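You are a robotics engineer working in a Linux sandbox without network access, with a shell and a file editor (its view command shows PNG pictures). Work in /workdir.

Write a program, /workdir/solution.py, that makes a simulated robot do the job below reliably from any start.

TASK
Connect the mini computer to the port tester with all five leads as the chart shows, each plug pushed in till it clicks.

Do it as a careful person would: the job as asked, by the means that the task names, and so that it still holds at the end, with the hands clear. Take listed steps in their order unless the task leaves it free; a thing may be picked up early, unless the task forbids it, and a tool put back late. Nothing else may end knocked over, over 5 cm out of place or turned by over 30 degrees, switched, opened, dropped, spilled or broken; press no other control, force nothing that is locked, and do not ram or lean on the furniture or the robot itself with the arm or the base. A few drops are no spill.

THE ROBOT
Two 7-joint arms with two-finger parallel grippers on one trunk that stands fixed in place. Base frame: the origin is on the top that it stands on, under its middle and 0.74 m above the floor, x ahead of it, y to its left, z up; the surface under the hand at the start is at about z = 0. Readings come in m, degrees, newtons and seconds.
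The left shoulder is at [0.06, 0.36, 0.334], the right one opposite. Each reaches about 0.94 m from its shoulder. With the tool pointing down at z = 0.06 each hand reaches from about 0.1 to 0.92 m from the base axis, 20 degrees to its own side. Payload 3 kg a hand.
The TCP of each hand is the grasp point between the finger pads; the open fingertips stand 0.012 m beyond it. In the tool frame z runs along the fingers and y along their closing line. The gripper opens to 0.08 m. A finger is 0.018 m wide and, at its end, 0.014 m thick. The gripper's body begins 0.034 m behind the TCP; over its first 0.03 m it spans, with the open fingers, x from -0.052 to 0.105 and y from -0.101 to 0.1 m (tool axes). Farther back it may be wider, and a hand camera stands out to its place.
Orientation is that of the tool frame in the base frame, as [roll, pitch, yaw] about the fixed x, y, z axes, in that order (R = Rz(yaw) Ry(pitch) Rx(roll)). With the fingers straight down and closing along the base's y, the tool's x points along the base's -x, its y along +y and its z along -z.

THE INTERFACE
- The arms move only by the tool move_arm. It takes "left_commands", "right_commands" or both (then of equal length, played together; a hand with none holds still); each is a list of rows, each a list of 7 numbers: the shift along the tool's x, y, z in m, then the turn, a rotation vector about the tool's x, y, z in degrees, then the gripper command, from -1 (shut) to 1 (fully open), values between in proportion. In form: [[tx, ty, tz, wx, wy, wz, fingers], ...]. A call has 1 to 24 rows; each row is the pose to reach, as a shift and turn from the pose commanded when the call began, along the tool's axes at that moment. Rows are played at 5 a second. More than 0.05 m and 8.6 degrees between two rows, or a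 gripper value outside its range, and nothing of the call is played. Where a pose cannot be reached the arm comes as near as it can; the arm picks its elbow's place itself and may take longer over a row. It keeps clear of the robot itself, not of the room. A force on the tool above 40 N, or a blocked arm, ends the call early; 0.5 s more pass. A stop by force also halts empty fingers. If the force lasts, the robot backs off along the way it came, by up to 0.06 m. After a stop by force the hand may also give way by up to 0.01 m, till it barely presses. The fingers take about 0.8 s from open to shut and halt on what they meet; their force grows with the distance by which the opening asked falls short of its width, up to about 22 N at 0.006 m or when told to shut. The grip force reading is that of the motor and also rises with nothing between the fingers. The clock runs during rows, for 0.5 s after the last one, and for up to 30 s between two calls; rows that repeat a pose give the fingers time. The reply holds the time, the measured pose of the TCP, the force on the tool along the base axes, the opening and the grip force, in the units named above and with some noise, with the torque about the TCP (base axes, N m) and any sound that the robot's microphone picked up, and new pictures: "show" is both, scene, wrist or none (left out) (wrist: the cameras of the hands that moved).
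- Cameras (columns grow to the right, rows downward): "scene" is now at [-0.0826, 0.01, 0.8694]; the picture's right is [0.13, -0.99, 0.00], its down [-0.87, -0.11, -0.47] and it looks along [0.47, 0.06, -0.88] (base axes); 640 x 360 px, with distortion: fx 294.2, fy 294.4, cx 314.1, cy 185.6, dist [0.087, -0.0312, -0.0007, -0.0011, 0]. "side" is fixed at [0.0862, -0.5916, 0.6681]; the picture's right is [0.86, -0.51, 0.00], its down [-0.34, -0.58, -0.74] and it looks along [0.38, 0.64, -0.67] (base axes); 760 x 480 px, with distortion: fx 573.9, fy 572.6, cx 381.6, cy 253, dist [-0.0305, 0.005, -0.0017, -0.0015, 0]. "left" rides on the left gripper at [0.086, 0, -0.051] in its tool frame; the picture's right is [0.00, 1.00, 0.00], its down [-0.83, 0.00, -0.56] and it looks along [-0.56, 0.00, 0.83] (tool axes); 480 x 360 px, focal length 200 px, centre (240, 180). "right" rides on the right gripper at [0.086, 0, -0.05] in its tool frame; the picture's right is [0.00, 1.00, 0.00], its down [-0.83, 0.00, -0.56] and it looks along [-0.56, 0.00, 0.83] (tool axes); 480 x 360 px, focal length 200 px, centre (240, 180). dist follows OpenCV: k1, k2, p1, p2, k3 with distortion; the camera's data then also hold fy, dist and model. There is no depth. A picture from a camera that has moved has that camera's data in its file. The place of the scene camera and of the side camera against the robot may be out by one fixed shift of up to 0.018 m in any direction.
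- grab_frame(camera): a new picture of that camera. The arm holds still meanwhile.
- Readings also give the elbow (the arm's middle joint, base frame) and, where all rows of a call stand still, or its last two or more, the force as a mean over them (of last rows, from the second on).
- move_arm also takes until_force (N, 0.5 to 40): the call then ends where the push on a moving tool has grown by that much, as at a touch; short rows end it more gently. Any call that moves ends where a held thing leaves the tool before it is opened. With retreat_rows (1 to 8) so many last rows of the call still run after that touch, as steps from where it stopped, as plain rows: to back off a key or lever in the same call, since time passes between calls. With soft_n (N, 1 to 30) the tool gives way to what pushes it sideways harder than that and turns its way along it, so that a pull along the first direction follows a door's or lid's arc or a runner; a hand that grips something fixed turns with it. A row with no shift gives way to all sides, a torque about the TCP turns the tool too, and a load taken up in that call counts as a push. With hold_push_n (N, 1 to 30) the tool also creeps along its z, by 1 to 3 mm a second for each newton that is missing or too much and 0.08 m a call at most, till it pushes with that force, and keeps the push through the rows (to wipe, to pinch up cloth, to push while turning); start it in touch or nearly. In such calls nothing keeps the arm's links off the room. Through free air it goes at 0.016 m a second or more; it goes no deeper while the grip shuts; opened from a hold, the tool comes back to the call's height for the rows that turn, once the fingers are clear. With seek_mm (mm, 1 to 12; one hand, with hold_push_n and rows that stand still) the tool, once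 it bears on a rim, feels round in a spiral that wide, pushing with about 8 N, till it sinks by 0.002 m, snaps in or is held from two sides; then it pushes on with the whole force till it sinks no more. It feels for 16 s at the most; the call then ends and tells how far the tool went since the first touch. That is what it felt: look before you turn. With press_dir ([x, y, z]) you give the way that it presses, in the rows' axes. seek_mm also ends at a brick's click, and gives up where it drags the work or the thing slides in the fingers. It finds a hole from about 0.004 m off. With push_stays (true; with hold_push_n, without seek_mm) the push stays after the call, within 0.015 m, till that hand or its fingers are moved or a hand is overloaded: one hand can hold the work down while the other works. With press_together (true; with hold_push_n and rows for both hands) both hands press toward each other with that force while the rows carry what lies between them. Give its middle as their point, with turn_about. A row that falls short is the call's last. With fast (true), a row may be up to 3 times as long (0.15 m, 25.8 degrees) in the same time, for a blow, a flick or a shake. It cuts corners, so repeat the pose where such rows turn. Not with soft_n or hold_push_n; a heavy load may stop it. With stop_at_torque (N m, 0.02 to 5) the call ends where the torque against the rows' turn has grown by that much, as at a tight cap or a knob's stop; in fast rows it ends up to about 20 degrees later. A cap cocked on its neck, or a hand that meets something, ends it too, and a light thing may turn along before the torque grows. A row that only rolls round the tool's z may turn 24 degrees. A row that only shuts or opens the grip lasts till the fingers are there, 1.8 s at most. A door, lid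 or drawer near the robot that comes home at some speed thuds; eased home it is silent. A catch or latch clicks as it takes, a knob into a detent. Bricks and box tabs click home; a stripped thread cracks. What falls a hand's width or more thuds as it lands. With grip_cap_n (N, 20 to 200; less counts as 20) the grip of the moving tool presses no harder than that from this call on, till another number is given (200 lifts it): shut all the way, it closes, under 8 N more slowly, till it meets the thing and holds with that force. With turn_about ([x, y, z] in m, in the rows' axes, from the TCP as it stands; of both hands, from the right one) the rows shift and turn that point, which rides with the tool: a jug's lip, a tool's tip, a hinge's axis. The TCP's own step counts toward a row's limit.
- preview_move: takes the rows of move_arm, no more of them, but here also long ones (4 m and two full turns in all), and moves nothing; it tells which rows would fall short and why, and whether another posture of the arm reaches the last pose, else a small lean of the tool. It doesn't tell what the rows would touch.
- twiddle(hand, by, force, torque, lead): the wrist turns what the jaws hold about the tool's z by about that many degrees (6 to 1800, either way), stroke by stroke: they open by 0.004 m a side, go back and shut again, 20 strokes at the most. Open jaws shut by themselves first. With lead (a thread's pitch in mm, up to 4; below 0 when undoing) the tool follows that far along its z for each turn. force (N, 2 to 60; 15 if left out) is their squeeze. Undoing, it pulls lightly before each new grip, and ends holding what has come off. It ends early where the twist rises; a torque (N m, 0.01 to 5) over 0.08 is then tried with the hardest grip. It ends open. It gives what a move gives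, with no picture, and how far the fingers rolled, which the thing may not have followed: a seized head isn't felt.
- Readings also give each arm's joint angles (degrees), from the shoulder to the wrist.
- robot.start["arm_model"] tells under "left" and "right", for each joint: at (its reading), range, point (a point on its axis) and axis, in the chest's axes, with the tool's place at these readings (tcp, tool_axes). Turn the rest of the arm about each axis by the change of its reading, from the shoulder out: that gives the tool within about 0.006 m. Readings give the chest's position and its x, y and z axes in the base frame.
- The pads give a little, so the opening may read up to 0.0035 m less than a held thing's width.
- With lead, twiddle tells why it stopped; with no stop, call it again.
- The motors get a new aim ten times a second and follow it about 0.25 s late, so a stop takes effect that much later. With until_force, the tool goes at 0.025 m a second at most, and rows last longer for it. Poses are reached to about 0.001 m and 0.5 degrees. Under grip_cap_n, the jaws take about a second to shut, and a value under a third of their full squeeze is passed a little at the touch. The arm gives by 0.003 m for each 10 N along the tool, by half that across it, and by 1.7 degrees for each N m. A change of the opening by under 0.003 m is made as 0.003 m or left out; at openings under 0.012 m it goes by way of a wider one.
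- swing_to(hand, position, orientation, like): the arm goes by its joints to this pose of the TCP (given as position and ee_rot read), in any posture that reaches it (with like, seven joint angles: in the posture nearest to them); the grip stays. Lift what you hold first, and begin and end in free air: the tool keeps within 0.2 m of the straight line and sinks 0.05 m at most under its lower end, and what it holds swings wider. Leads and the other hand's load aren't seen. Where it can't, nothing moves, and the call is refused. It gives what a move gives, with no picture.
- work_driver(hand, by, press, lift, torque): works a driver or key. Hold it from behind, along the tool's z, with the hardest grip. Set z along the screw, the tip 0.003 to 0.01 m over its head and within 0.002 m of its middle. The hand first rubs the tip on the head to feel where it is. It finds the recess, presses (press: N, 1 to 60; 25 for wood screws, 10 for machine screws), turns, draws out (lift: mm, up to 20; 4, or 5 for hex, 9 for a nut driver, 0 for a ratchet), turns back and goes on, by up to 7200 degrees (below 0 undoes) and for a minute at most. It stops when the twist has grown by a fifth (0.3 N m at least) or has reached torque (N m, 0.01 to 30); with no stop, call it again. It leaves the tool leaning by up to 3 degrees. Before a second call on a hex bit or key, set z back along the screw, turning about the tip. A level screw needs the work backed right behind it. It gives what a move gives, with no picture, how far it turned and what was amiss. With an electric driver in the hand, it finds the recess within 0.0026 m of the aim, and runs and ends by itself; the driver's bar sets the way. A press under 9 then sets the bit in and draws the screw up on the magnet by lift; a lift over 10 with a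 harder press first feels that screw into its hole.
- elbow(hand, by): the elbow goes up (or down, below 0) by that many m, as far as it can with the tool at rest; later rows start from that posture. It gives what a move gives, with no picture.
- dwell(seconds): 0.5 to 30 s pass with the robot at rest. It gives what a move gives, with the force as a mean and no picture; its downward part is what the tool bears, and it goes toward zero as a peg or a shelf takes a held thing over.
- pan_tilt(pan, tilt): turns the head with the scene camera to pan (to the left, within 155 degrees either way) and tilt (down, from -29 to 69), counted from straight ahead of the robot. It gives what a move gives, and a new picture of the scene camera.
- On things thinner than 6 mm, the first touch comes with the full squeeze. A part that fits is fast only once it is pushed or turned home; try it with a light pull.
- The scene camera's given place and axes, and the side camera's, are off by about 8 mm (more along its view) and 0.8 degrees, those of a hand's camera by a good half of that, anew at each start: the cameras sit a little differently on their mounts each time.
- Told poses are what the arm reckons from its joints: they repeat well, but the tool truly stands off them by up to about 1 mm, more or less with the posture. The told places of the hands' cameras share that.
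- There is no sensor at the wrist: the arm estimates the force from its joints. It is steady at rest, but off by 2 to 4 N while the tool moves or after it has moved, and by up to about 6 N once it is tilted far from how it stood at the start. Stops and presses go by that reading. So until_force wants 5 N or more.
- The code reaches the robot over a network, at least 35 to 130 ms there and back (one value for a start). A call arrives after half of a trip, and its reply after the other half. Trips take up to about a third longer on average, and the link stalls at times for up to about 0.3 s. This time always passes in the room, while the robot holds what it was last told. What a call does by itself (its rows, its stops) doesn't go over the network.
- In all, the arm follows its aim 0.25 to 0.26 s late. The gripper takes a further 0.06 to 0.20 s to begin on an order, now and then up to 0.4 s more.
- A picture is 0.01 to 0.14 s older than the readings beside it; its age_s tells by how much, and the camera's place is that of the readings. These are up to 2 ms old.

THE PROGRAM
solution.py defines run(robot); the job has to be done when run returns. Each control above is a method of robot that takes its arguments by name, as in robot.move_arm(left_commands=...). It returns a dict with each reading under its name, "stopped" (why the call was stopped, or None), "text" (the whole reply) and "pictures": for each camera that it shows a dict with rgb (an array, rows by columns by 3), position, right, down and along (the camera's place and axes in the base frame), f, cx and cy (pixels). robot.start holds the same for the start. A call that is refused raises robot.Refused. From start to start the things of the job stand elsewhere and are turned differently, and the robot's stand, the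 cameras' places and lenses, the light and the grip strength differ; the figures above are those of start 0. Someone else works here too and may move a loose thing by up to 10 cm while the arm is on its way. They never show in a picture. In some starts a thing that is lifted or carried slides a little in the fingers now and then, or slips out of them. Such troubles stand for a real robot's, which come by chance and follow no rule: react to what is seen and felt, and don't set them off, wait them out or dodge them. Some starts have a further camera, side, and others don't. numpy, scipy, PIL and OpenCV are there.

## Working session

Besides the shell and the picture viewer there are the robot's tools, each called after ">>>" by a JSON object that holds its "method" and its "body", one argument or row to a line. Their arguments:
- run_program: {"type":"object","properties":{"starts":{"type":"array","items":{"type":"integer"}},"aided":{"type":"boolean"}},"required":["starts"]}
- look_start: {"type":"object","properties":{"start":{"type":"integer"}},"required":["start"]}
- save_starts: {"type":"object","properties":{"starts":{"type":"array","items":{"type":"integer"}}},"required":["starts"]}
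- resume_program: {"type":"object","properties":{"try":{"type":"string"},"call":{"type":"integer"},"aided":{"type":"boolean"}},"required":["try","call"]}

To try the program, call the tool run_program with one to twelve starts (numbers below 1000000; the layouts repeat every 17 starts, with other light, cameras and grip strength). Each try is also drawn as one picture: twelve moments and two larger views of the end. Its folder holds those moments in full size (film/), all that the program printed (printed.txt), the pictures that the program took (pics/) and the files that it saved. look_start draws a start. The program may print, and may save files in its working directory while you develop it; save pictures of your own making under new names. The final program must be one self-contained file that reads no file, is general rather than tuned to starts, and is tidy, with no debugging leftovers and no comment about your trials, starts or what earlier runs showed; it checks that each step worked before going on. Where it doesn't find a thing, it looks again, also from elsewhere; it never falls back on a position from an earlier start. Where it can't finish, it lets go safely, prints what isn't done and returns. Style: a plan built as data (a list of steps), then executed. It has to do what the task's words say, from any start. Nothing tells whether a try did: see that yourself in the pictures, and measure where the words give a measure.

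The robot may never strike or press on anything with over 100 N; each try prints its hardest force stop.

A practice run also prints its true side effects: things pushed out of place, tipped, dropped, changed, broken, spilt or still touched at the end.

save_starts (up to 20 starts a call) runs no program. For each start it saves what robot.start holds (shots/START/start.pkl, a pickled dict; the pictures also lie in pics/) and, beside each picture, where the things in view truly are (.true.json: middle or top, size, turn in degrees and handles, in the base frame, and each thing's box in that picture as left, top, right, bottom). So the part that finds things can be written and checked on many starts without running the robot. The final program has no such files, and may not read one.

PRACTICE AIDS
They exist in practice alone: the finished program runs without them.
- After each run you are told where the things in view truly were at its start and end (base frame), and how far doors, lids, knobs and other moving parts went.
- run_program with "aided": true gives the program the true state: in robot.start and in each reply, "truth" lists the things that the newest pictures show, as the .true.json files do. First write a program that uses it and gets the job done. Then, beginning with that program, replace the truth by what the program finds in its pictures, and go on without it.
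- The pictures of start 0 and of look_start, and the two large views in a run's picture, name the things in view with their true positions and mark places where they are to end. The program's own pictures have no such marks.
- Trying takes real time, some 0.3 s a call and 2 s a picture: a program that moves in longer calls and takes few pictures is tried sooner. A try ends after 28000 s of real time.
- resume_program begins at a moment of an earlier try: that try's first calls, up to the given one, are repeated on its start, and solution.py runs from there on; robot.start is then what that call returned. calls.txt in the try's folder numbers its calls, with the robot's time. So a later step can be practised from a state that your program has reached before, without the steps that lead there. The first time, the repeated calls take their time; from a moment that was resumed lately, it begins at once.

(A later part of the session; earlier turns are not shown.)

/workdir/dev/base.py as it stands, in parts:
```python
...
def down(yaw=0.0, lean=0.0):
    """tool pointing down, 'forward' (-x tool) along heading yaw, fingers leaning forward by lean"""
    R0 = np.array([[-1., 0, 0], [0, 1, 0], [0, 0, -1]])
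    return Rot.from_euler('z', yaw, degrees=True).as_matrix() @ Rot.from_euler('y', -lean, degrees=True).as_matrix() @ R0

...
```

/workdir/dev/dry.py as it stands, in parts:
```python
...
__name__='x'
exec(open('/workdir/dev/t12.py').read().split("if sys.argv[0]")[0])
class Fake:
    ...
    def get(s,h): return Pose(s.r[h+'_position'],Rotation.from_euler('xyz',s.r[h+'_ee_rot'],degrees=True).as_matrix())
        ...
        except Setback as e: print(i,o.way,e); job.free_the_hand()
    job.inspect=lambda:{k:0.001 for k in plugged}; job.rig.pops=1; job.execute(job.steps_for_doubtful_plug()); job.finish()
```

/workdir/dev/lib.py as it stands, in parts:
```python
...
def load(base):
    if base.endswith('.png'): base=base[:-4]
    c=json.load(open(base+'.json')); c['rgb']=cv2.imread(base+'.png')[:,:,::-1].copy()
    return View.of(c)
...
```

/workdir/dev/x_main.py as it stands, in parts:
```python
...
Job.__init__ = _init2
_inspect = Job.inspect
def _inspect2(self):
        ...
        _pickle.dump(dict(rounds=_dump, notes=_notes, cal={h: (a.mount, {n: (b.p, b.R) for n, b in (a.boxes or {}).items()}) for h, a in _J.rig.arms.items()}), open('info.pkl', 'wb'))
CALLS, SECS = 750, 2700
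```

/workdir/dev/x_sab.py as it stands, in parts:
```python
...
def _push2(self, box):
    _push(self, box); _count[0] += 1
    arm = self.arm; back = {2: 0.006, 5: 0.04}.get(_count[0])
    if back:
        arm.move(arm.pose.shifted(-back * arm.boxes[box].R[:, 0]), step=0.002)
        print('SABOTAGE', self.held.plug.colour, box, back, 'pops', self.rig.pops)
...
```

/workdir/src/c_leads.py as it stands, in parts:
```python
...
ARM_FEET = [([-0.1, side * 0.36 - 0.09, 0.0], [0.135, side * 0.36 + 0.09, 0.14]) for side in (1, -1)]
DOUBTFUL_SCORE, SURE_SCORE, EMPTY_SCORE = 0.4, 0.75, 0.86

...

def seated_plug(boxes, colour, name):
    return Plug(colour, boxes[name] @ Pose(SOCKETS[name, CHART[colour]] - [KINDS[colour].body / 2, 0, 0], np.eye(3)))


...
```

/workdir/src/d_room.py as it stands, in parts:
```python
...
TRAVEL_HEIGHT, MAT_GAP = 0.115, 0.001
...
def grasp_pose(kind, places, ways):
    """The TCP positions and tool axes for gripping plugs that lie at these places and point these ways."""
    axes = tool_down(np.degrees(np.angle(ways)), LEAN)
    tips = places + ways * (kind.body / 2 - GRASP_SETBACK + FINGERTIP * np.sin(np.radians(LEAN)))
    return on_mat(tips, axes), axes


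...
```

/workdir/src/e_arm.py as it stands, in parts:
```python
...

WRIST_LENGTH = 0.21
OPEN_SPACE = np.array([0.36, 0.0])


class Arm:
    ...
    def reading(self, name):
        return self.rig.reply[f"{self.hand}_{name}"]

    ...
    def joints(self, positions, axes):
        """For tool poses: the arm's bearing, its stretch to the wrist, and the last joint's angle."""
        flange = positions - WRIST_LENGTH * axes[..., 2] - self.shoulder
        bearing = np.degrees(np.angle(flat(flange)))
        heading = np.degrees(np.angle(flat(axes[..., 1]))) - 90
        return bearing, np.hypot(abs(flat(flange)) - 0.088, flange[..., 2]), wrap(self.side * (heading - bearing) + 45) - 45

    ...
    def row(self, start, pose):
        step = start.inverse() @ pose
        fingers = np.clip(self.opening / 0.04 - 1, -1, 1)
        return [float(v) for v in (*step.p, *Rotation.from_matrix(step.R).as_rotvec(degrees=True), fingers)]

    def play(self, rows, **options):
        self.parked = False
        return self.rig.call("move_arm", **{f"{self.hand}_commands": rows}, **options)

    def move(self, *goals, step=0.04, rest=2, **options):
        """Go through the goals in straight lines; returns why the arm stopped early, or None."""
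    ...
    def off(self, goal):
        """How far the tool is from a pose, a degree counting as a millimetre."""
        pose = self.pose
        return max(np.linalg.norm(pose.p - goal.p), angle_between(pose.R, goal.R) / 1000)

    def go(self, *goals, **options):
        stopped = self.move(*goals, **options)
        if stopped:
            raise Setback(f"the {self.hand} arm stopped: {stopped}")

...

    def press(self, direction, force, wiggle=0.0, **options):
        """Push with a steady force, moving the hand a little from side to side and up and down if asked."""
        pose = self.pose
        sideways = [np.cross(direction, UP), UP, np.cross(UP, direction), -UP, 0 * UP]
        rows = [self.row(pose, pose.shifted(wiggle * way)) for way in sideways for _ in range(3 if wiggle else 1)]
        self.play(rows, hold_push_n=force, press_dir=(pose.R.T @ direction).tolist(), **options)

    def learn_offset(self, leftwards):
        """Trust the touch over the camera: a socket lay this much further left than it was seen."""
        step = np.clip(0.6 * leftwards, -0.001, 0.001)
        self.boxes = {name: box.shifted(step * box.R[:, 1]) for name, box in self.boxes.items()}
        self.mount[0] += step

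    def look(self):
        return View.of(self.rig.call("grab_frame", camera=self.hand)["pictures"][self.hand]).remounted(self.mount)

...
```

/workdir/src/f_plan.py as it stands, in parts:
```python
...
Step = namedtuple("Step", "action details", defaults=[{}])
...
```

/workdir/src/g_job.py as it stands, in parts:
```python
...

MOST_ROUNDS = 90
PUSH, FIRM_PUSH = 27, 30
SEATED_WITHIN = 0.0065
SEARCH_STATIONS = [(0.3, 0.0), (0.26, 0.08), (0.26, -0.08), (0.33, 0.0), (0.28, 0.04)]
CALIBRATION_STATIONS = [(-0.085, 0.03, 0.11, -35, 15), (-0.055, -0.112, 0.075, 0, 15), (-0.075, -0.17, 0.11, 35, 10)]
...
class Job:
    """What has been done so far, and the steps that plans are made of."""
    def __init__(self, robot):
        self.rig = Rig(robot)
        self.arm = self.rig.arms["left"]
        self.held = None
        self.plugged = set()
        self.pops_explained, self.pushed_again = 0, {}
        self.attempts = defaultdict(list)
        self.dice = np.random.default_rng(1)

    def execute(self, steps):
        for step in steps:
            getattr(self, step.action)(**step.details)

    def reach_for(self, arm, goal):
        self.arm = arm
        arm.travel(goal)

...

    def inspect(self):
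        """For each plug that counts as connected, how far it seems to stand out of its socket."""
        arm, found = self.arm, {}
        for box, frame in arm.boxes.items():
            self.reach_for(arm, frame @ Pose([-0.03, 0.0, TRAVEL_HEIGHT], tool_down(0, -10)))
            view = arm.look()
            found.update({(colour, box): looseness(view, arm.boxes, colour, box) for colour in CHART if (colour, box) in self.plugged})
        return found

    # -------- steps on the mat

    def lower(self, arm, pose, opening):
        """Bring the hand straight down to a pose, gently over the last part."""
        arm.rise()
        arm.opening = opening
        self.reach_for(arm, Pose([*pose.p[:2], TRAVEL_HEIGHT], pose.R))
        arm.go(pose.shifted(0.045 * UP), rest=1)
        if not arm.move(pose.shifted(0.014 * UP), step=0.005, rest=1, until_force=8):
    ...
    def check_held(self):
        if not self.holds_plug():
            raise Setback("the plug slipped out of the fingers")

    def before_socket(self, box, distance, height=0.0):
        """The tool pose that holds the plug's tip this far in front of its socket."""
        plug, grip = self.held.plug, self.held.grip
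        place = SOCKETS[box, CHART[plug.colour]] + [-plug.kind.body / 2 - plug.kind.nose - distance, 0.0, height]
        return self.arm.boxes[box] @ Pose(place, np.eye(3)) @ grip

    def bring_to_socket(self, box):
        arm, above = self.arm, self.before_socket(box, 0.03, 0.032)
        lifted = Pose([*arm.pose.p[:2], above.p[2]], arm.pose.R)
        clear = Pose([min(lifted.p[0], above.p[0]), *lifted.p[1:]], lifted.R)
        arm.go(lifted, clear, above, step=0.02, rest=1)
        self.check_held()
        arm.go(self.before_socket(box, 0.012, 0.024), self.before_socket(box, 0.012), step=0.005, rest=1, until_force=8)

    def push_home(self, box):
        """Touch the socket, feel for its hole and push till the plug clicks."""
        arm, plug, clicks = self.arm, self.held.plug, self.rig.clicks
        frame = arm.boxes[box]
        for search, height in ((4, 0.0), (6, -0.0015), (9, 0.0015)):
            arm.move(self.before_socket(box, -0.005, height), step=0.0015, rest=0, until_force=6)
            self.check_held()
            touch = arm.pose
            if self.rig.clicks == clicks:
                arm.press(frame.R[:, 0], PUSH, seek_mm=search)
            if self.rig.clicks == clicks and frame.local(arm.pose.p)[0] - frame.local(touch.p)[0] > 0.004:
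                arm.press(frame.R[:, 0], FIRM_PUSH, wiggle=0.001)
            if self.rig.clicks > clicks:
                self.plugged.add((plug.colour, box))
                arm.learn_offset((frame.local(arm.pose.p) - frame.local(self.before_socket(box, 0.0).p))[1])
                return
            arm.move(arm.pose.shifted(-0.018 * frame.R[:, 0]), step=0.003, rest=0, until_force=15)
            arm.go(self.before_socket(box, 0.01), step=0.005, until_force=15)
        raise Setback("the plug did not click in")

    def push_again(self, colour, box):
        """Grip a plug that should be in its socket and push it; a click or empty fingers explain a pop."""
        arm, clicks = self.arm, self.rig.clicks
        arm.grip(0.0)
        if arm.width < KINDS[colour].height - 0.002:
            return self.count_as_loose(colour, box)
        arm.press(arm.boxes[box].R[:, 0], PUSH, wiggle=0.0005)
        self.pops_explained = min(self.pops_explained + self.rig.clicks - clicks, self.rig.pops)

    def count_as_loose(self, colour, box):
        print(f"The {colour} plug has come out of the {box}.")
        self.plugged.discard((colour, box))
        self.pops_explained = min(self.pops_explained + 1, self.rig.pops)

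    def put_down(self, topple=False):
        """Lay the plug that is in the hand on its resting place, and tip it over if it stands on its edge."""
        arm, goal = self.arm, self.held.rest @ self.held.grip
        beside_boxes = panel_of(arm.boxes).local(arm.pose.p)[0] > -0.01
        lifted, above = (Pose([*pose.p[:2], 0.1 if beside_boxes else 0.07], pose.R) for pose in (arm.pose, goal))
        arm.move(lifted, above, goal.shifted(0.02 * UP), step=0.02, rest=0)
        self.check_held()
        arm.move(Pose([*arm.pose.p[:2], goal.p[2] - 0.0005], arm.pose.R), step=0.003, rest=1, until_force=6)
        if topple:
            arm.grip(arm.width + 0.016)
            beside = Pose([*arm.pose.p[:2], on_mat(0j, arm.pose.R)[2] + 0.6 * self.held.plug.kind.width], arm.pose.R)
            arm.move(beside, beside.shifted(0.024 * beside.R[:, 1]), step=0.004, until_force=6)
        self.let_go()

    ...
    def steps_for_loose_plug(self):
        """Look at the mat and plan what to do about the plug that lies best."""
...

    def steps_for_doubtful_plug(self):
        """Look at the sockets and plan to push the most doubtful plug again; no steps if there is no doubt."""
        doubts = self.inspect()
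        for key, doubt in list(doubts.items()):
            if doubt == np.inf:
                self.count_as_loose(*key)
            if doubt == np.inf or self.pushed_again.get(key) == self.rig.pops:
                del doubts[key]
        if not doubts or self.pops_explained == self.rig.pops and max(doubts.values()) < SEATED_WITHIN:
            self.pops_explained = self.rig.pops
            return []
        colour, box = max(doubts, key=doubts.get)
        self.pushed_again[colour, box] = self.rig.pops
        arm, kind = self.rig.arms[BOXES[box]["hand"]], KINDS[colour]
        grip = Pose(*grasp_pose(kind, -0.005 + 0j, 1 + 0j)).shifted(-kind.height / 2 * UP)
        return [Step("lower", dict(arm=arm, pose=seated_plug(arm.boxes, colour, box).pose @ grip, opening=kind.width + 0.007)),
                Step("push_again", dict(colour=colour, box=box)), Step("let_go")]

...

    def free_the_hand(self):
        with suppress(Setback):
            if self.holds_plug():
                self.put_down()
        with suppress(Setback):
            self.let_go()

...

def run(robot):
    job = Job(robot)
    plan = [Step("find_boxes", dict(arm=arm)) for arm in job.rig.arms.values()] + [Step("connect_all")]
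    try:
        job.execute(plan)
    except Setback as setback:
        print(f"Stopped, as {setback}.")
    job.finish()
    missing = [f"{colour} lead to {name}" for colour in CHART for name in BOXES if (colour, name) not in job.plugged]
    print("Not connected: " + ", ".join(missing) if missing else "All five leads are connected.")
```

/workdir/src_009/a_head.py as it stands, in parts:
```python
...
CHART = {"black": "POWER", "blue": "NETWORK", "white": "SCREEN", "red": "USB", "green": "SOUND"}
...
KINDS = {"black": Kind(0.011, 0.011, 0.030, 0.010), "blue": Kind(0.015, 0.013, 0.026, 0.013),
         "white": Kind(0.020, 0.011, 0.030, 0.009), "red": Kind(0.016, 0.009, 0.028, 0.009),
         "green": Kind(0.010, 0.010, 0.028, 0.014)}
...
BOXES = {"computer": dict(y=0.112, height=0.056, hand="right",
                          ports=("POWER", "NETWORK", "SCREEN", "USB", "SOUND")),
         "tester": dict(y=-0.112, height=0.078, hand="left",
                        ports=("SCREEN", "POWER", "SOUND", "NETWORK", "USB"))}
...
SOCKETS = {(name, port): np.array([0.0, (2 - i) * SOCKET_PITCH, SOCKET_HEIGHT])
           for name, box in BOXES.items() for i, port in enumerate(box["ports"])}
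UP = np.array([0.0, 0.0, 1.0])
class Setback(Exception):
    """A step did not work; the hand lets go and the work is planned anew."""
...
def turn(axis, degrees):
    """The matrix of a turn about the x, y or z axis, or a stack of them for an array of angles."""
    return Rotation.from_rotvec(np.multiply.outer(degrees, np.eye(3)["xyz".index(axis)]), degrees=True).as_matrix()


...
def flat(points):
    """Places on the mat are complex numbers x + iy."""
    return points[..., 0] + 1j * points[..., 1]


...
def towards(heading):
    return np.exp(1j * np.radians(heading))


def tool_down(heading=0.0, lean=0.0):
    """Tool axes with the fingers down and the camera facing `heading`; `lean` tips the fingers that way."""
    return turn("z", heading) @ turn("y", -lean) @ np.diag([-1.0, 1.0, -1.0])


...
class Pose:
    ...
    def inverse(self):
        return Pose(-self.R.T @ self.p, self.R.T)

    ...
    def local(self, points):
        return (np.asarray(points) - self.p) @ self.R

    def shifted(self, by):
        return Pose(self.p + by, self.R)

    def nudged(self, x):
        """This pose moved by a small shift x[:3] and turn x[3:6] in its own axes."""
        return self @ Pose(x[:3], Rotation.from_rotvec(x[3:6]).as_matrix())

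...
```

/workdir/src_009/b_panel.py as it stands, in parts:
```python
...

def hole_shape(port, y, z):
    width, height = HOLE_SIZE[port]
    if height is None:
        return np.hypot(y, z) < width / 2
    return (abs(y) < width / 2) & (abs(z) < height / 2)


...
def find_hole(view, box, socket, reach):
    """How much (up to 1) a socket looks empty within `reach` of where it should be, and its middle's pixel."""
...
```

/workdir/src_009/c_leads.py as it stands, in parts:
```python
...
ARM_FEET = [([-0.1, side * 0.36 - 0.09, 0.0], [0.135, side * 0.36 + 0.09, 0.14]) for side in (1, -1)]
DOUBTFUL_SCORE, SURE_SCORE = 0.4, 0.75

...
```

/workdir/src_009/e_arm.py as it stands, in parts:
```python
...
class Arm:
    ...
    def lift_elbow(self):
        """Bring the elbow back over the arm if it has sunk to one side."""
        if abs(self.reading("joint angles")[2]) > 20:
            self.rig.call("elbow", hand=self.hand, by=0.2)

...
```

```bash
cd /workdir && python - <<'E'
import pickle,numpy as np,glob,collections
for d in sorted(glob.glob('runs/00[6-9]_*')+glob.glob('runs/010_*')):
    try: L=pickle.load(open(d+'/log.pkl','rb'))
    except Exception: continue
    P=collections.defaultdict(set)
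    for n,name,kw,r in L:
        for t in r.get('truth',[]) or []:
            if 'plug' not in t['name'] and 'lead' not in t['name']: P[t['name']].add(tuple(t.get('centre',())))
    m={k:np.ptp(np.array(list(v)),axis=0).max() for k,v in P.items() if len(v)>1}
    if m: print(d,m)
print(list(P))
E
python - <<'E'
def edit(path, *pairs):
    s=open(path).read()
    for a,b in pairs:
        assert s.count(a)==1,(path,a[:60],s.count(a))
        s=s.replace(a,b)
    open(path,'w').write(s)
import os; os.chdir('/workdir')
edit('src/e_arm.py',('''        pose = self.pose
        outward = flat(self.reading("elbow") - self.shoulder) / towards(self.joints(pose.p, pose.R)[0])
        if abs(outward.imag) > 0.07:
''','''        if abs(self.reading("joint angles")[2]) > 20:
'''),
('''    def press(self, direction, force, wiggle=0.0, **options):
        """Push with a steady force, moving the hand a little from side to side and up and down if asked."""
        pose = self.pose
        sideways = [np.cross(direction, UP), UP, np.cross(UP, direction), -UP, 0 * UP]
        rows = [self.row(pose, pose.shifted(wiggle * way)) for way in sideways for _ in range(3 if wiggle else 1)]
        self.play(rows, hold_push_n=force, press_dir=(pose.R.T @ direction).tolist(), **options)
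''','''    def press(self, frame, motions=(), **options):
        """Push steadily along a frame's x axis, making each small motion of that frame and coming back from it."""
        pose = self.pose
        shares = [(0.0, np.zeros(6))] * 5 + list(product_of_motions(motions))
        rows = [self.row(pose, frame.nudged(share * np.array(motion)) @ frame.inverse() @ pose) for share, motion in shares]
        self.play(rows, hold_push_n=PUSH, press_dir=(pose.R.T @ frame.R[:, 0]).tolist(), **options)
'''.replace('''        shares = [(0.0, np.zeros(6))] * 5 + list(product_of_motions(motions))
        rows = [self.row(pose, frame.nudged(share * np.array(motion)) @ frame.inverse() @ pose) for share, motion in shares]
''','''        course = [np.zeros(6)] * 5 + [share * np.array(motion) for motion in motions for share in (0.4, 0.8, 1, 1, 1, 0.5, 0)]
        rows = [self.row(pose, frame.nudged(motion) @ frame.inverse() @ pose) for motion in course]
''')),
('WRIST_LENGTH = 0.21\n','WRIST_LENGTH = 0.21\nPUSH = 28\n'))

s=open('src/c_leads.py').read()
s=s[:s.index('\n\ndef seated_plug(')]
open('src/c_leads.py','w').write(s)
edit('src/c_leads.py',('DOUBTFUL_SCORE, SURE_SCORE, EMPTY_SCORE = 0.4, 0.75, 0.86','DOUBTFUL_SCORE, SURE_SCORE = 0.4, 0.75'))

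s=open('src/g_job.py').read()
def between(s,a,b,new):
    i=s.index(a); j=s.index(b,i); return s[:i]+new+s[j:]
s=between(s,'    def inspect(','    # -------- steps on the mat','''    def inspect(self):
        """Look at the sockets; a plug whose socket shows empty has to be connected anew."""
        arm, pops = self.arm, self.rig.pops
        for box, frame in arm.boxes.items():
            self.reach_for(arm, frame @ Pose([-0.03, 0.0, TRAVEL_HEIGHT], tool_down(0, -10)))
            view = arm.look()
            for colour, port in CHART.items():
                if (colour, box) in self.plugged and find_hole(view, frame, (box, port), 0.003)[0] > EMPTY_SCORE:
                    self.count_as_loose(colour, box)
        self.pops_seen_to, self.inspected = pops, True

    def count_as_loose(self, colour, box):
        print(f"The {colour} plug has come out of the {box}.")
        self.plugged.discard((colour, box))

''')
s=between(s,'    def before_socket(','    def bring_to_socket(','''    def before_socket(self, box, distance, height=0.0):
        """The tool pose that holds the plug's tip this far in front of its socket; nose up, as the push tips it down."""
        plug, grip = self.held.plug, self.held.grip
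        tip = socket_frame(self.arm.boxes, plug.colour, box) @ Pose([-distance, 0.0, height], turn("y", -2))
        return tip @ Pose([-plug.kind.body / 2 - plug.kind.nose, 0.0, 0.0], np.eye(3)) @ grip

''')
s=between(s,'    def push_home(','    def put_down(','''    def push_home(self, box):
        """Touch the socket, feel for its hole and push, rocking the plug if it sticks, till it clicks."""
        arm, colour, clicks = self.arm, self.held.plug.colour, self.rig.clicks
        socket = socket_frame(arm.boxes, colour, box)
        for search, height in ((4, 0.0), (6, -0.0015), (9, 0.0015)):
            arm.move(self.before_socket(box, -0.005, height), step=0.0015, rest=0, until_force=6)
            self.check_held()
            touch = arm.pose
            if self.rig.clicks == clicks:
                arm.press(socket, seek_mm=search)
            for motions in ROCKINGS:
                if self.rig.clicks == clicks and (socket.local(arm.pose.p) - socket.local(touch.p))[0] > 0.0025:
                    arm.press(socket, motions)
            if self.rig.clicks > clicks:
                self.plugged.add((colour, box))
                self.firm.add((colour, box))
                arm.learn_offset((socket.local(arm.pose.p) - socket.local(self.before_socket(box, 0.0).p))[1])
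                return
            if arm.move(arm.pose.shifted(-0.02 * socket.R[:, 0]), step=0.002, rest=1, until_force=30):
                self.held = None
                raise Setback("the plug is stuck half way in")
            arm.go(self.before_socket(box, 0.01), step=0.005, until_force=15)
        raise Setback("the plug did not click in")

    def push_again(self, colour, box):
        """Grip a connected plug and push it, since a tug on its lead may have drawn it back without a sound."""
        arm, clicks = self.arm, self.rig.clicks
        socket = socket_frame(arm.boxes, colour, box)
        arm.grip(0.0)
        if arm.width < KINDS[colour].height - 0.002:
            return self.count_as_loose(colour, box)
        before = arm.pose
        arm.press(socket)
        if (socket.local(arm.pose.p) - socket.local(before.p))[0] > 0.0045:
            self.firm.discard((colour, box))
            if self.rig.clicks == clicks:
                arm.press(socket, ROCKINGS[0])

''')
s=between(s,'    def steps_for_doubtful_plug(','    def free_the_hand(','''    def steps_for_connected_plug(self):
        """Plan to push the next connected plug once more."""
        colour, box = min(self.plugged - self.firm, key=lambda key: (key[1] != "computer") == (self.arm.hand == "right"))
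        arm, kind = self.rig.arms[BOXES[box]["hand"]], KINDS[colour]
        self.firm.add((colour, box))
        self.inspected = False
        grip = Pose(*grasp_pose(kind, -kind.body / 2 - 0.004 + 0j, 1 + 0j)).shifted(-kind.height / 2 * UP)
        return [Step("lower", dict(arm=arm, pose=socket_frame(arm.boxes, colour, box) @ grip, opening=kind.width + 0.007)),
                Step("push_again", dict(colour=colour, box=box)), Step("let_go")]

    def next_steps(self):
        """What to do next; no steps once all plugs are connected, pushed once more and seen to be in."""
        if self.rig.pops > self.pops_seen_to:
            return [Step("inspect")]
        if len(self.plugged) < len(SOCKETS):
            self.firm, self.inspected = set(), False
            return self.steps_for_loose_plug()
        if self.plugged - self.firm:
            return self.steps_for_connected_plug()
        return [] if self.inspected else [Step("inspect")]

    def connect_all(self):
        for _ in range(MOST_ROUNDS):
            try:
                steps = self.next_steps()
                if not steps:
                    return
                self.execute(steps)
            except Setback as setback:
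                print(f"Trying again, as {setback}.")
                self.free_the_hand()

''')
open('src/g_job.py','w').write(s)
edit('src/g_job.py',
 ('MOST_ROUNDS = 90\nPUSH, FIRM_PUSH = 27, 30\nSEATED_WITHIN = 0.0065\n','''MOST_ROUNDS = 110
EMPTY_SCORE = 0.86
ROCKINGS = [[(0, 0, 0, 0, -0.1, 0)], [(0, 0.001, 0, 0, 0, -0.04), (0, -0.001, 0, 0, 0, 0.04)],
            [(0, 0, 0, 0, 0.08, 0), (0, 0, 0, 0, -0.15, 0)]]
'''),
 ('''        self.plugged = set()
        self.pops_explained, self.pushed_again = 0, {}
''','''        self.plugged, self.firm = set(), set()
        self.pops_seen_to, self.inspected = 0, False
'''),
 ('''min(self.plugged - self.firm, key=lambda key: (key[1] != "computer") == (self.arm.hand == "right"))''',
  '''min(sorted(self.plugged - self.firm), key=lambda key: BOXES[key[1]]["hand"] != self.arm.hand)'''))
edit('src/b_panel.py',('''def hole_shape(''','''def socket_frame(boxes, colour, name):
    return boxes[name] @ Pose(SOCKETS[name, CHART[colour]], np.eye(3))


def hole_shape('''))
for f in ('dev/x_main.py','dev/x_sab.py'):
    s=open(f).read()
    s=between(s,'_inspect = Job.inspect','def run(robot)','''_again = Job.push_again
def _again2(self, colour, box):
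    p = self.arm.pose.p; c = self.rig.clicks; _again(self, colour, box)
    print('again c%d %s>%s' % (_W._n, colour, box[0]), ((self.arm.pose.p - p) * 1000).round(1), self.arm.reading('contact_force'), self.rig.clicks - c)
Job.push_again = _again2
''').replace('CALLS, SECS = 750, 2700','CALLS, SECS = 850, 3300').replace('{2: 0.006, 5: 0.04}','{2: 0.006, 4: 0.0085, 6: 0.011, 8: 0.0135}')
    open(f,'w').write(s)
edit('dev/dry.py',("job.inspect=lambda:{k:0.001 for k in plugged}; job.rig.pops=1; job.execute(job.steps_for_doubtful_plug());","job.plugged.add(('red','tester')); job.firm=set(); job.execute(job.steps_for_connected_plug());"))
E
python dev/dry.py 2>&1 | tail -5; ./mk.sh x_sab
```

```text
runs/008_start1 {'mini computer': np.float64(0.0010000000000000009), 'port tester': np.float64(0.0010000000000000009)}
runs/008_start10 {'mini computer': np.float64(0.0010000000000000009), 'port tester': np.float64(0.0010000000000000009)}
runs/008_start5 {'mini computer': np.float64(0.0010000000000000009), 'port tester': np.float64(0.0010000000000000009)}
runs/008_start7 {'mini computer': np.float64(0.0010000000000000009)}
runs/008_start9 {'mini computer': np.float64(0.0010000000000000009), 'port tester': np.float64(0.0010000000000000009)}
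runs/009_start51 {'mini computer': np.float64(0.0010000000000000009), 'port tester': np.float64(0.0010000000000000009)}
runs/009_start53 {'mini computer': np.float64(0.0010000000000000009), 'port tester': np.float64(0.0010000000000000009)}
runs/009_start54 {'mini computer': np.float64(0.0010000000000000009), 'port tester': np.float64(0.0010000000000000009)}
runs/009_start55 {'port tester': np.float64(0.0010000000000000009), 'mini computer': np.float64(0.0010000000000000009)}
runs/009_start57 {'mini computer': np.float64(0.0010000000000000009), 'port tester': np.float64(0.0010000000000000009)}
runs/009_start58 {'port tester': np.float64(0.0010000000000000009), 'mini computer': np.float64(0.0010000000000000009)}
runs/009_start59 {'port tester': np.float64(0.0010000000000000009), 'mini computer': np.float64(0.0010000000000000009)}
runs/009_start65 {'mini computer': np.float64(0.0010000000000000009), 'port tester': np.float64(0.0010000000000000009)}
runs/010_start62 {'mini computer': np.float64(0.0010000000000000009), 'port tester': np.float64(0.0010000000000000009)}
runs/010_start63 {'port tester': np.float64(0.0030000000000000027), 'mini computer': np.float64(0.0010000000000000009)}
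runs/010_start64 {'mini computer': np.float64(0.0010000000000000009), 'port tester': np.float64(0.0010000000000000009)}
runs/010_start67 {'port tester': np.float64(0.0010000000000000009), 'mini computer': np.float64(0.0010000000000000009)}
['wiring chart', 'port tester', 'mini computer']
(0, False, np.True_, np.float64(0.2039027747104196)) sweep tow
21 None ok 0
21 None ok 0
21 sweep ok 9
21 tow ok 20
```

```bash
cd /workdir && cat > dev/jump.py <<'E'
import pickle,numpy as np,glob,sys
for d in sys.argv[1:]:
    try: L=pickle.load(open(d+'/log.pkl','rb'))
    except Exception: continue
    last={}; low=0
    for n,name,kw,r in L:
        if name!='grab_frame' and min(r['left_position'][2],r['right_position'][2])<0.1: last={}
        now={}
        for t in r.get('truth',[]) or []:
            if name=='grab_frame' and 'lead' in t['name']: now[t['name']]=np.array(t['centre'])
        for k,v in now.items():
            if k in last and np.linalg.norm(v-last[k])>0.012: print(d,n,k,last[k],v)
        last.update(now)
E
python dev/jump.py runs/00[6-9]_* runs/010_* | head -20
```

```text
(no output)
```

View /workdir/runs/010_start63/film.png

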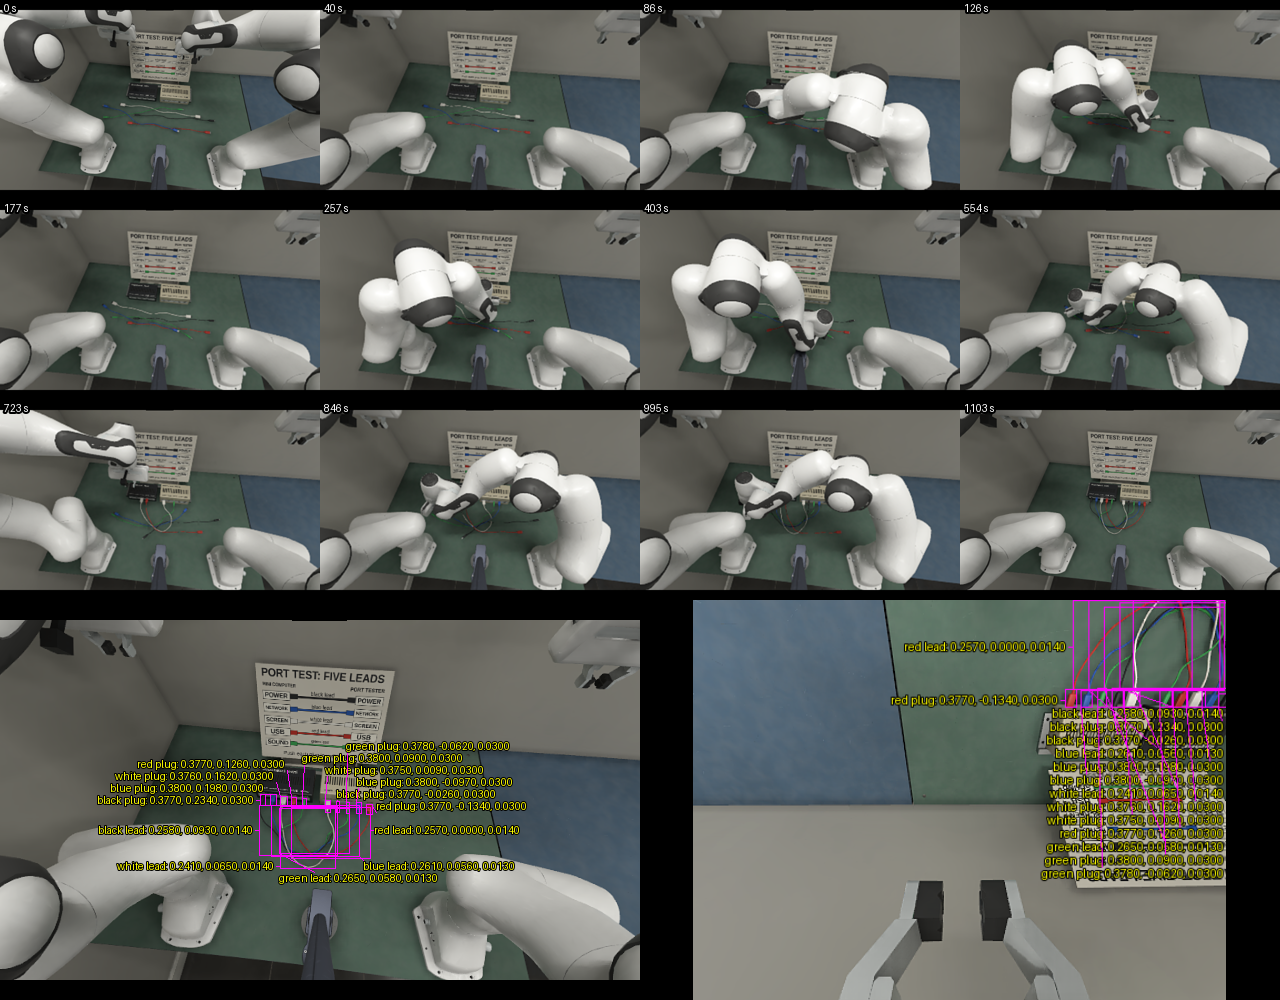

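```bash
cd /workdir && grep -B2 -A2 'do not hold' runs/009_start51/printed.txt | cut -c1-90
```

```text
#4 c105 red>t [ 356. -218.] h-65 s1.27 sweep 0.005 
#5 c121 red>c [356. 225.] h10 s1.25 shift 0.003 
Trying again, as the fingers do not hold the plug.
#6 c134 red>c [358. 213.] h14 s1.28 connect 0.000 
#7 c156 white>t [ 343. -131.] h-64 s1.27 sweep 0.012 
```

>>> {"method": "run_program", "body": {
  "starts": [69,73,77,83],
  "aided": true
}}

```text
start 69: the program ran to its end; ended at 1533 s after 850 calls; force stops 0; side effects: none; picture: runs/012_start69/film.png
truly, at the start (base frame, m): black lead middle [0.28, -0.074, 0.002]; black plug middle [0.275, 0.177, 0.006], turned 1.0 degrees; black plug middle [0.283, -0.326, 0.006], turned -179.0 degrees; blue lead middle [0.223, -0.111, 0.003]; blue plug middle [0.233, 0.148, 0.007], turned -2.0 degrees; blue plug middle [0.183, -0.369, 0.007], turned 174.0 degrees; white lead middle [0.357, -0.001, 0.002]; white plug middle [0.382, 0.262, 0.006], turned -6.0 degrees; white plug middle [0.33, -0.263, 0.006], turned 174.0 degrees; red lead middle [0.204, -0.093, 0.002]; red plug middle [0.154, 0.153, 0.005], turned 7.0 degrees; red plug middle [0.246, -0.339, 0.005], turned -176.0 degrees; green lead middle [0.328, 0.069, 0.002]; green plug middle [0.353, 0.328, 0.005], turned -6.0 degrees; green plug middle [0.3, -0.191, 0.005], turned 174.0 degrees; wiring chart middle [0.603, -0.017, 0.158], turned -90.0 degrees
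truly, at the end (base frame, m): black lead middle [0.221, -0.024, 0.012]; black plug middle [0.308, 0.145, 0.028], turned -74.0 degrees; black plug middle [0.336, -0.062, 0.007], turned -63.0 degrees; blue lead middle [0.308, 0.04, 0.037]; blue plug middle [0.256, 0.092, 0.008], turned 57.0 degrees; blue plug middle [0.216, -0.107, 0.007], turned -172.0 degrees; white lead middle [0.199, 0.0, 0.009]; white plug middle [0.328, 0.052, 0.01], turned -102.0 degrees; white plug middle [0.298, -0.01, 0.011], turned -92.0 degrees; red lead middle [0.187, -0.064, 0.007]; red plug middle [0.327, 0.08, 0.005], turned -44.0 degrees; red plug middle [0.278, -0.168, 0.005], turned -93.0 degrees; green lead middle [0.225, 0.053, 0.009]; green plug middle [0.274, 0.274, 0.007], turned -16.0 degrees; green plug middle [0.349, -0.114, 0.03], turned -90.0 degrees; mini computer middle [0.398, 0.099, 0.028], turned -71.0 degrees
e tool got.
#26 c530 green>c [296. 301.] h75 s1.28 shift 0.006 
#27 c547 green>c [291. 282.] h80 s1.29 tow 0.007 
#28 c566 green>c [278. 265.] h85 s1.27 connect 0.004 
Trying again, as the right arm stopped: stopped in row 4 (right hand): the force on the tool changed by as much as was asked; the commanded pose now lies on the row's line, as far along as the tool got.
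#29 c582 red>t [ 249. -340.] h-92 s1.14 sweep 0.005 
#30 c604 red>t [ 277. -341.] h-84 s1.25 connect 0.000 
Trying again, as the left arm stopped: stopped in row 2 (left hand): the force on the tool changed by as much as was asked; the commanded pose now lies on the row's line, as far along as the tool got.
#31 c621 red>t [ 277. -341.] h-82 s1.26 shift 0.002 
#32 c636 red>t [ 291. -335.] h-75 s1.26 connect 0.002 
Trying again, as the left arm stopped: stopped in row 2 (left hand): the force on the tool changed by as much as was asked; the commanded pose now lies on the row's line, as far along as the tool got.
#33 c653 red>t [ 289. -336.] h-74 s1.26 shift 0.004 
#34 c668 red>t [ 282. -323.] h-72 s1.27 connect 0.004 
Trying again, as the left arm stopped: stopped in row 3 (left hand): the force on the tool changed by as much as was asked; the commanded pose now lies on the row's line, as far along as the tool got.
Trying again, as the white plug is not where it was thought to be.
#35 c691 white>t [355.  89.] h4 s0.00 tow 0.054 
Trying again, as the green plug is not where it was thought to be.
#36 c725 green>c [ 346. -108.] h2 s0.00 tow 0.053 
Trying again, as the lead resists.
Trying again, as the white plug is not where it was thought to be.
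#37 c755 white>t [337.  64.] h-160 s0.93 tow 0.055 
Trying again, as the fingers came down on something.
#38 c768 white>t [337.  64.] h-159 s0.95 tow 0.057 other
Trying again, as the lead resists.
#39 c796 white>t [275. -47.] h-8 s1.02 shift 0.005 
Trying again, as the plug stood on its edge.
#40 c812 red>t [ 284. -326.] h-54 s1.27 tow 0.009 
#41 c835 red>t [ 272. -170.] h-17 s1.28 connect 0.006 
Trying again, as the left arm stopped: stopped in row 3 (left hand): the force on the tool changed by as much as was asked; the commanded pose now lies on the row's line, as far along as the tool got.
BUDGET [('black', 'computer'), ('black', 'tester'), ('blue', 'computer'), ('blue', 'tester'), ('green', 'tester'), ('red', 'computer'), ('white', 'computer')]
real 2447 s {'swing_to': (50, 152), 'elbow': (51, 51), 'move_arm': (594, 2028), 'grab_frame': (155, 134)}

start 73: the program ran to its end; ended at 1150 s after 616 calls; force stops 2, the hardest at 40 N; side effects: none; picture: runs/012_start73/film.png
truly, at the start (base frame, m): black lead middle [0.417, -0.031, 0.002]; black plug middle [0.409, 0.221, 0.006], turned 1.0 degrees; black plug middle [0.422, -0.283, 0.006], turned -179.0 degrees; blue lead middle [0.218, 0.125, 0.003]; blue plug middle [0.238, 0.378, 0.007], turned 8.0 degrees; blue plug middle [0.208, -0.131, 0.007], turned -178.0 degrees; white lead middle [0.354, 0.008, 0.002]; white plug middle [0.354, 0.271, 0.006], turned 0.0 degrees; white plug middle [0.351, -0.256, 0.006], turned 180.0 degrees; red lead middle [0.322, -0.057, 0.002]; red plug middle [0.317, 0.196, 0.005], turned 1.0 degrees; red plug middle [0.326, -0.309, 0.005], turned -179.0 degrees; green lead middle [0.248, 0.048, 0.002]; green plug middle [0.197, 0.303, 0.005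], turned 12.0 degrees; green plug middle [0.288, -0.21, 0.005], turned -170.0 degrees; port tester middle [0.491, -0.062, 0.039], turned -90.0 degrees
truly, at the end (base frame, m): black lead middle [0.306, 0.113, 0.012]; black plug middle [0.427, 0.235, 0.03], turned -91.0 degrees; black plug middle [0.427, -0.026, 0.03], turned -90.0 degrees; blue lead middle [0.309, 0.051, 0.016]; blue plug middle [0.43, 0.198, 0.03], turned -90.0 degrees; blue plug middle [0.431, -0.098, 0.03], turned -90.0 degrees; white lead middle [0.298, 0.047, 0.012]; white plug middle [0.426, 0.163, 0.029], turned -90.0 degrees; white plug middle [0.426, 0.01, 0.03], turned -90.0 degrees; red lead middle [0.309, -0.005, 0.012]; red plug middle [0.427, 0.126, 0.03], turned -90.0 degrees; red plug middle [0.428, -0.134, 0.03], turned -90.0 degrees; green lead middle [0.3, 0.044, 0.014]; green plug middle [0.43, 0.09, 0.03], turned -90.0 degrees; green plug middle [0.43, -0.062, 0.03], turned -90.0 degrees
 fingers came down on something.
#1 c39 black>c [409. 213.] h90 s0.86 sweep 0.030 
#2 c56 black>c [314. 254.] h94 s0.91 shift 0.003 
#3 c73 black>t [ 401. -146.] h-76 s0.91 sweep 0.009 
#4 c90 black>t [ 401. -146.] h-76 s0.90 sweep 0.012 
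#5 c107 white>t [ 336. -197.] h-59 s1.28 shift 0.004 
#6 c122 white>t [ 362. -178.] h-28 s1.26 connect 0.000 
#7 c139 black>t [ 319. -116.] h-84 s0.97 shift 0.004 
#8 c156 black>c [322. 282.] h90 s0.95 shift 0.005 
#9 c174 white>c [299. 309.] h99 s1.28 connect 0.000 
SABOTAGE white computer 0.006 pops 0
#10 c195 red>c [296. 188.] h85 s1.26 connect 0.000 
#11 c216 green>t [ 286. -204.] h-80 s1.27 connect 0.000 
SABOTAGE green tester 0.0085 pops 0
#12 c235 black>t [ 243. -144.] h-111 s0.94 connect 0.000 
Trying again, as the fingers came down on something.
#13 c248 black>t [ 242. -144.] h-112 s0.97 shift 0.004 
Trying again, as the fingers came down on something.
#14 c262 black>t [ 243. -144.] h-111 s0.95 tow 0.007 
#15 c282 black>t [ 268. -121.] h-100 s0.96 connect 0.002 
#16 c302 blue>t [ 207. -128.] h-80 s1.28 connect 0.000 
SABOTAGE blue tester 0.011 pops 1
The blue plug has come out of the tester.
#17 c329 blue>t [ 408. -104.] h-17 s1.27 tow 0.009 
#18 c348 blue>t [ 336. -105.] h-12 s1.27 connect 0.002 
#19 c363 blue>c [225. 284.] h82 s1.25 sweep 0.028 
#20 c381 blue>c [262. 287.] h106 s1.29 sweep 0.014 
#21 c400 blue>c [262. 287.] h107 s1.28 connect 0.000 
SABOTAGE blue computer 0.0135 pops 2
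The blue plug has come out of the computer.
#22 c423 blue>c [407. 200.] h7 s1.27 sweep 0.009 
#23 c443 blue>c [375. 222.] h14 s1.29 connect 0.002 
#24 c458 green>c [225. 298.] h110 s1.23 sweep 0.005 
#25 c473 black>c [345. 388.] h64 s0.84 connect 0.000 
#26 c492 red>t [ 322. -283.] h-79 s1.27 connect 0.000 
#27 c512 green>c [309. 323.] h75 s1.31 connect 0.000 
again c531 black>c [1.2 0.5 0.6] [-27.2, -9.3, 7.5] 0
again c539 blue>c [ 0.2  0.6 -0.3] [-27.5, -5.4, 5.5] 0
again c547 red>c [ 1.5  0.3 -0.9] [-25.8, -8.1, 5.9] 0
again c555 white>c [1.6 0.4 0.1] [-28.7, -6.2, 6.9] 0
again c566 black>t [0.7 0.  0.1] [-28.7, 2.7, 6.2] 0
again c574 blue>t [ 0.5 -0.1 -1. ] [-27.9, 6.4, 6.1] 0
again c583 green>t [11.3 -0.4  0.2] [-23.3, 3.4, 7.9] 0
again c592 green>t [ 0.4 -0.1 -0.2] [-28.7, 6.6, 8.2] 0
again c600 red>t [ 0.6 -0.4 -1. ] [-27.5, 5.6, 7.1] 0
again c608 white>t [-0.4 -0.2 -0.5] [-28.5, 4.0, 6.8] 0
All five leads are connected.
real 1626 s {'swing_to': (23, 58), 'move_arm': (451, 1400), 'elbow': (46, 39), 'grab_frame': (96, 85)}

start 77: the program ran to its end; ended at 1564 s after 850 calls; force stops 1, the hardest at 40 N; side effects: test usb lead is still touched; picture: runs/012_start77/film.png
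truly, at the start (base frame, m): black lead middle [0.327, -0.001, 0.003]; black plug middle [0.321, 0.251, 0.006], turned 6.0 degrees; black plug middle [0.326, -0.253, 0.006], turned -180.0 degrees; blue lead middle [0.3, 0.133, 0.002]; blue plug middle [0.361, 0.386, 0.007], turned -9.0 degrees; blue plug middle [0.233, -0.119, 0.007], turned 167.0 degrees; white lead middle [0.404, 0.127, 0.002]; white plug middle [0.435, 0.388, 0.006], turned -7.0 degrees; white plug middle [0.37, -0.135, 0.006], turned 173.0 degrees; red lead middle [0.211, -0.018, 0.002]; red plug middle [0.196, 0.234, 0.005], turned 4.0 degrees; red plug middle [0.229, -0.27, 0.005], turned -176.0 degrees; green lead middle [0.257, 0.057, 0.003]; green plug middle [0.257, 0.315, 0.005], turned -4.0 degrees; green plug middle [0.272, -0.201, 0.005], turned 177.0 degrees; port tester middle [0.491, -0.062, 0.039], turned -90.0 degrees
truly, at the end (base frame, m): black lead middle [0.304, 0.097, 0.017]; black plug middle [0.426, 0.234, 0.03], turned -89.0 degrees; black plug middle [0.423, -0.025, 0.03], turned -90.0 degrees; blue lead middle [0.307, 0.054, 0.016]; blue plug middle [0.429, 0.198, 0.03], turned -87.0 degrees; blue plug middle [0.429, -0.097, 0.03], turned -91.0 degrees; white lead middle [0.288, 0.099, 0.018]; white plug middle [0.425, 0.162, 0.03], turned -89.0 degrees; white plug middle [0.425, 0.011, 0.029], turned -90.0 degrees; red lead middle [0.331, 0.405, 0.372]; red plug middle [0.34, 0.408, 0.123], turned -35.0 degrees; red plug middle [0.388, 0.393, 0.524], turned -7.0 degrees; green lead middle [0.289, 0.025, 0.017]; green plug middle [0.429, 0.091, 0.03], turned -90.0 degrees; green plug middle [0.422, -0.061, 0.029], turned -91.0 degrees; mini computer middle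 [0.491, 0.163, 0.028], turned -90.0 degrees
gain, as the fingers missed the cable.
The red plug has come out of the computer.
#25 c503 red>t [348. 503.] h-65 s1.06 sweep 0.021 
Trying again, as the red plug is not where it was thought to be.
#26 c530 red>c [397. 581.] h82 s0.79 tow 0.052 other
Trying again, as the fingers missed the cable.
#27 c545 red>c [420. 385.] h148 s1.19 sweep 0.026 
#28 c562 red>c [347. 572.] h104 s0.79 sweep 0.237 other
Trying again, as the red plug is not where it was thought to be.
#29 c592 red>t [436. 304.] h-83 s0.72 connect 0.002 
Trying again, as the fingers do not hold the plug.
Trying again, as the red plug is not where it was thought to be.
#30 c619 red>t [357. 541.] h-109 s0.79 sweep 0.110 
#31 c637 red>c [399. 438.] h60 s1.21 tow 0.010 
Trying again, as the fingers missed the cable.
#32 c656 red>c [290. 541.] h84 s0.80 sweep 0.202 other
Trying again, as the fingers came down on something.
Trying again, as the red plug is not where it was thought to be.
#33 c679 red>t [336. 537.] h-56 s0.91 sweep 0.138 
Trying again, as the left arm stopped: stopped in row 6 (left hand): the arm was blocked (hand on something outside); the commanded pose is now the measured one.
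Trying again, as the red plug is not where it was thought to be.
#34 c696 red>t [397. -27.] h-36 s0.00 tow 0.017 
Trying again, as the red plug is not where it was thought to be.
#35 c720 red>t [400. -68.] h-41 s0.00 tow 0.017 
Trying again, as the fingers missed the cable.
Trying again, as the red plug is not where it was thought to be.
#36 c746 red>c [316. 136.] h93 s0.00 tow 0.013 
Trying again, as the fingers came down on something.
#37 c764 red>c [380. 487.] h76 s0.93 sweep 0.065 other
Trying again, as the fingers came down on something.
#38 c780 red>c [456. 522.] h-17 s0.89 tow 0.035 other
Trying again, as the fingers missed the cable.
#39 c795 red>c [313. 384.] h-158 s0.92 sweep 0.018 
Trying again, as the right arm stopped: the pose is out of reach.
#40 c811 red>t [383. 468.] h-85 s0.00 tow 0.072 other
Trying again, as the fingers missed the cable.
#41 c829 red>t [336. 503.] h-89 s0.81 sweep 0.021 
Trying again, as the fingers came down on something.
Trying again, as the red plug is not where it was thought to be.
BUDGET [('black', 'computer'), ('black', 'tester'), ('blue', 'computer'), ('blue', 'tester'), ('green', 'computer'), ('green', 'tester'), ('white', 'computer'), ('white', 'tester')]
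real 3143 s {'swing_to': (70, 450), 'move_arm': (520, 2273), 'elbow': (100, 189), 'grab_frame': (160, 151)}

start 83: the program ran to its end; ended at 1197 s after 662 calls; force stops 0; side effects: none; picture: runs/012_start83/film.png
truly, at the start (base frame, m): black lead middle [0.294, 0.047, 0.002]; black plug middle [0.342, 0.294, 0.006], turned -11.0 degrees; black plug middle [0.243, -0.2, 0.006], turned 169.0 degrees; blue lead middle [0.205, 0.193, 0.002]; blue plug middle [0.195, 0.454, 0.007], turned 2.0 degrees; blue plug middle [0.227, -0.068, 0.007], turned -170.0 degrees; white lead middle [0.342, 0.157, 0.004]; white plug middle [0.345, 0.418, 0.006], turned 0.0 degrees; white plug middle [0.354, -0.105, 0.006], turned -174.0 degrees; red lead middle [0.222, 0.079, 0.003]; red plug middle [0.252, 0.328, 0.005], turned -3.0 degrees; red plug middle [0.195, -0.171, 0.005], turned 173.0 degrees; green lead middle [0.35, 0.065, 0.002]; green plug middle [0.397, 0.32, 0.005], turned -9.0 degrees; green plug middle [0.31, -0.191, 0.005], turned 176.0 degrees; port tester middle [0.491, 0.038, 0.039], turned -90.0 degrees
truly, at the end (base frame, m): black lead middle [0.306, 0.198, 0.012]; black plug middle [0.427, 0.335, 0.03], turned -90.0 degrees; black plug middle [0.427, 0.075, 0.03], turned -90.0 degrees; blue lead middle [0.309, 0.148, 0.014]; blue plug middle [0.43, 0.299, 0.03], turned -90.0 degrees; blue plug middle [0.431, 0.002, 0.03], turned -90.0 degrees; white lead middle [0.287, 0.177, 0.013]; white plug middle [0.426, 0.263, 0.029], turned -90.0 degrees; white plug middle [0.426, 0.11, 0.03], turned -90.0 degrees; red lead middle [0.305, 0.097, 0.017]; red plug middle [0.427, 0.226, 0.03], turned -89.0 degrees; red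 plug middle [0.427, -0.033, 0.03], turned -90.0 degrees; green lead middle [0.299, 0.095, 0.012]; green plug middle [0.43, 0.191, 0.03], turned -90.0 degrees; green plug middle [0.43, 0.038, 0.03], turned -90.0 degrees
6 white>c [318. 412.] h78 s1.24 connect 0.000 
SABOTAGE white computer 0.006 pops 0
#6 c136 white>t [285. -82.] h-60 s1.27 shift 0.002 
#7 c151 white>t [313. -81.] h-52 s1.27 connect 0.000 
#8 c173 black>c [288. 291.] h83 s0.96 connect 0.000 
SABOTAGE black computer 0.0085 pops 0
#9 c191 red>c [252. 324.] h86 s1.22 sweep 0.005 
Trying again, as the lead resists.
#10 c208 red>c [265. 324.] h81 s1.28 connect 0.000 
#11 c228 black>t [244. -87.] h-94 s0.78 tow 0.012 
#12 c247 green>t [ 320. -114.] h-95 s1.26 connect 0.000 
SABOTAGE green tester 0.011 pops 1
#13 c276 black>t [287.   1.] h-106 s1.01 connect 0.000 
#14 c296 blue>t [228. -61.] h-80 s1.29 shift 0.003 
#15 c313 blue>t [260. -76.] h-76 s1.28 connect 0.000 
SABOTAGE blue tester 0.0135 pops 2
The blue plug has come out of the tester.
The green plug has come out of the tester.
#16 c341 green>t [415.  48.] h-28 s1.03 tow 0.019 other
Trying again, as the lead resists.
#17 c366 blue>t [408. -19.] h-28 s1.29 sweep 0.005 
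Trying again, as the lead resists.
#18 c380 blue>t [391. -31.] h-16 s1.29 tow 0.007 
#19 c397 blue>t [361. -37.] h-17 s1.28 connect 0.002 
#20 c414 green>t [338.  96.] h3 s1.29 shift 0.004 
#21 c431 green>t [283.  -6.] h-56 s1.29 connect 0.002 
#22 c451 blue>c [192. 377.] h94 s1.24 sweep 0.018 
Trying again, as the lead resists.
#23 c470 blue>c [241. 418.] h97 s1.25 sweep 0.007 
Trying again, as the right arm stopped: the pose is out of reach.
#24 c481 blue>c [241. 417.] h97 s1.24 tow 0.008 
Trying again, as the right arm stopped: the pose is out of reach.
#25 c490 blue>c [241. 417.] h97 s1.24 tow 0.011 
Trying again, as the right arm stopped: the pose is out of reach.
#26 c500 blue>c [241. 418.] h97 s1.25 sweep 0.009 
#27 c519 blue>c [299. 410.] h77 s1.28 connect 0.000 
#28 c543 red>t [131. -20.] h-75 s1.29 sweep 0.010 other
#29 c565 red>t [144. -63.] h-116 s1.28 connect 0.000 
again c584 black>t [0.2 0.  0.3] [-28.5, 2.3, 9.2] 0
again c594 blue>t [ 0.2 -0.4  0.1] [-27.8, 2.4, 5.5] 0
again c604 green>t [0.4 0.  0.1] [-26.0, 2.8, 5.4] 0
again c614 white>t [ 0.4 -0.2  0.3] [-28.1, 0.7, 4.8] 0
again c625 black>c [2.4 0.7 0.3] [-29.3, -14.3, 6.5] 0
again c633 blue>c [0.3 0.7 0. ] [-29.3, -12.7, 6.5] 0
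again c641 green>c [2.2 0.5 0.1] [-29.4, -12.3, 8.5] 0
Trying again, as the fingers came down on something.
again c654 white>c [1.3 0.6 0.2] [-28.8, -11.3, 9.0] 0
All five leads are connected.
real 1730 s {'swing_to': (36, 96), 'move_arm': (460, 1445), 'elbow': (66, 58), 'grab_frame': (100, 82)}
```

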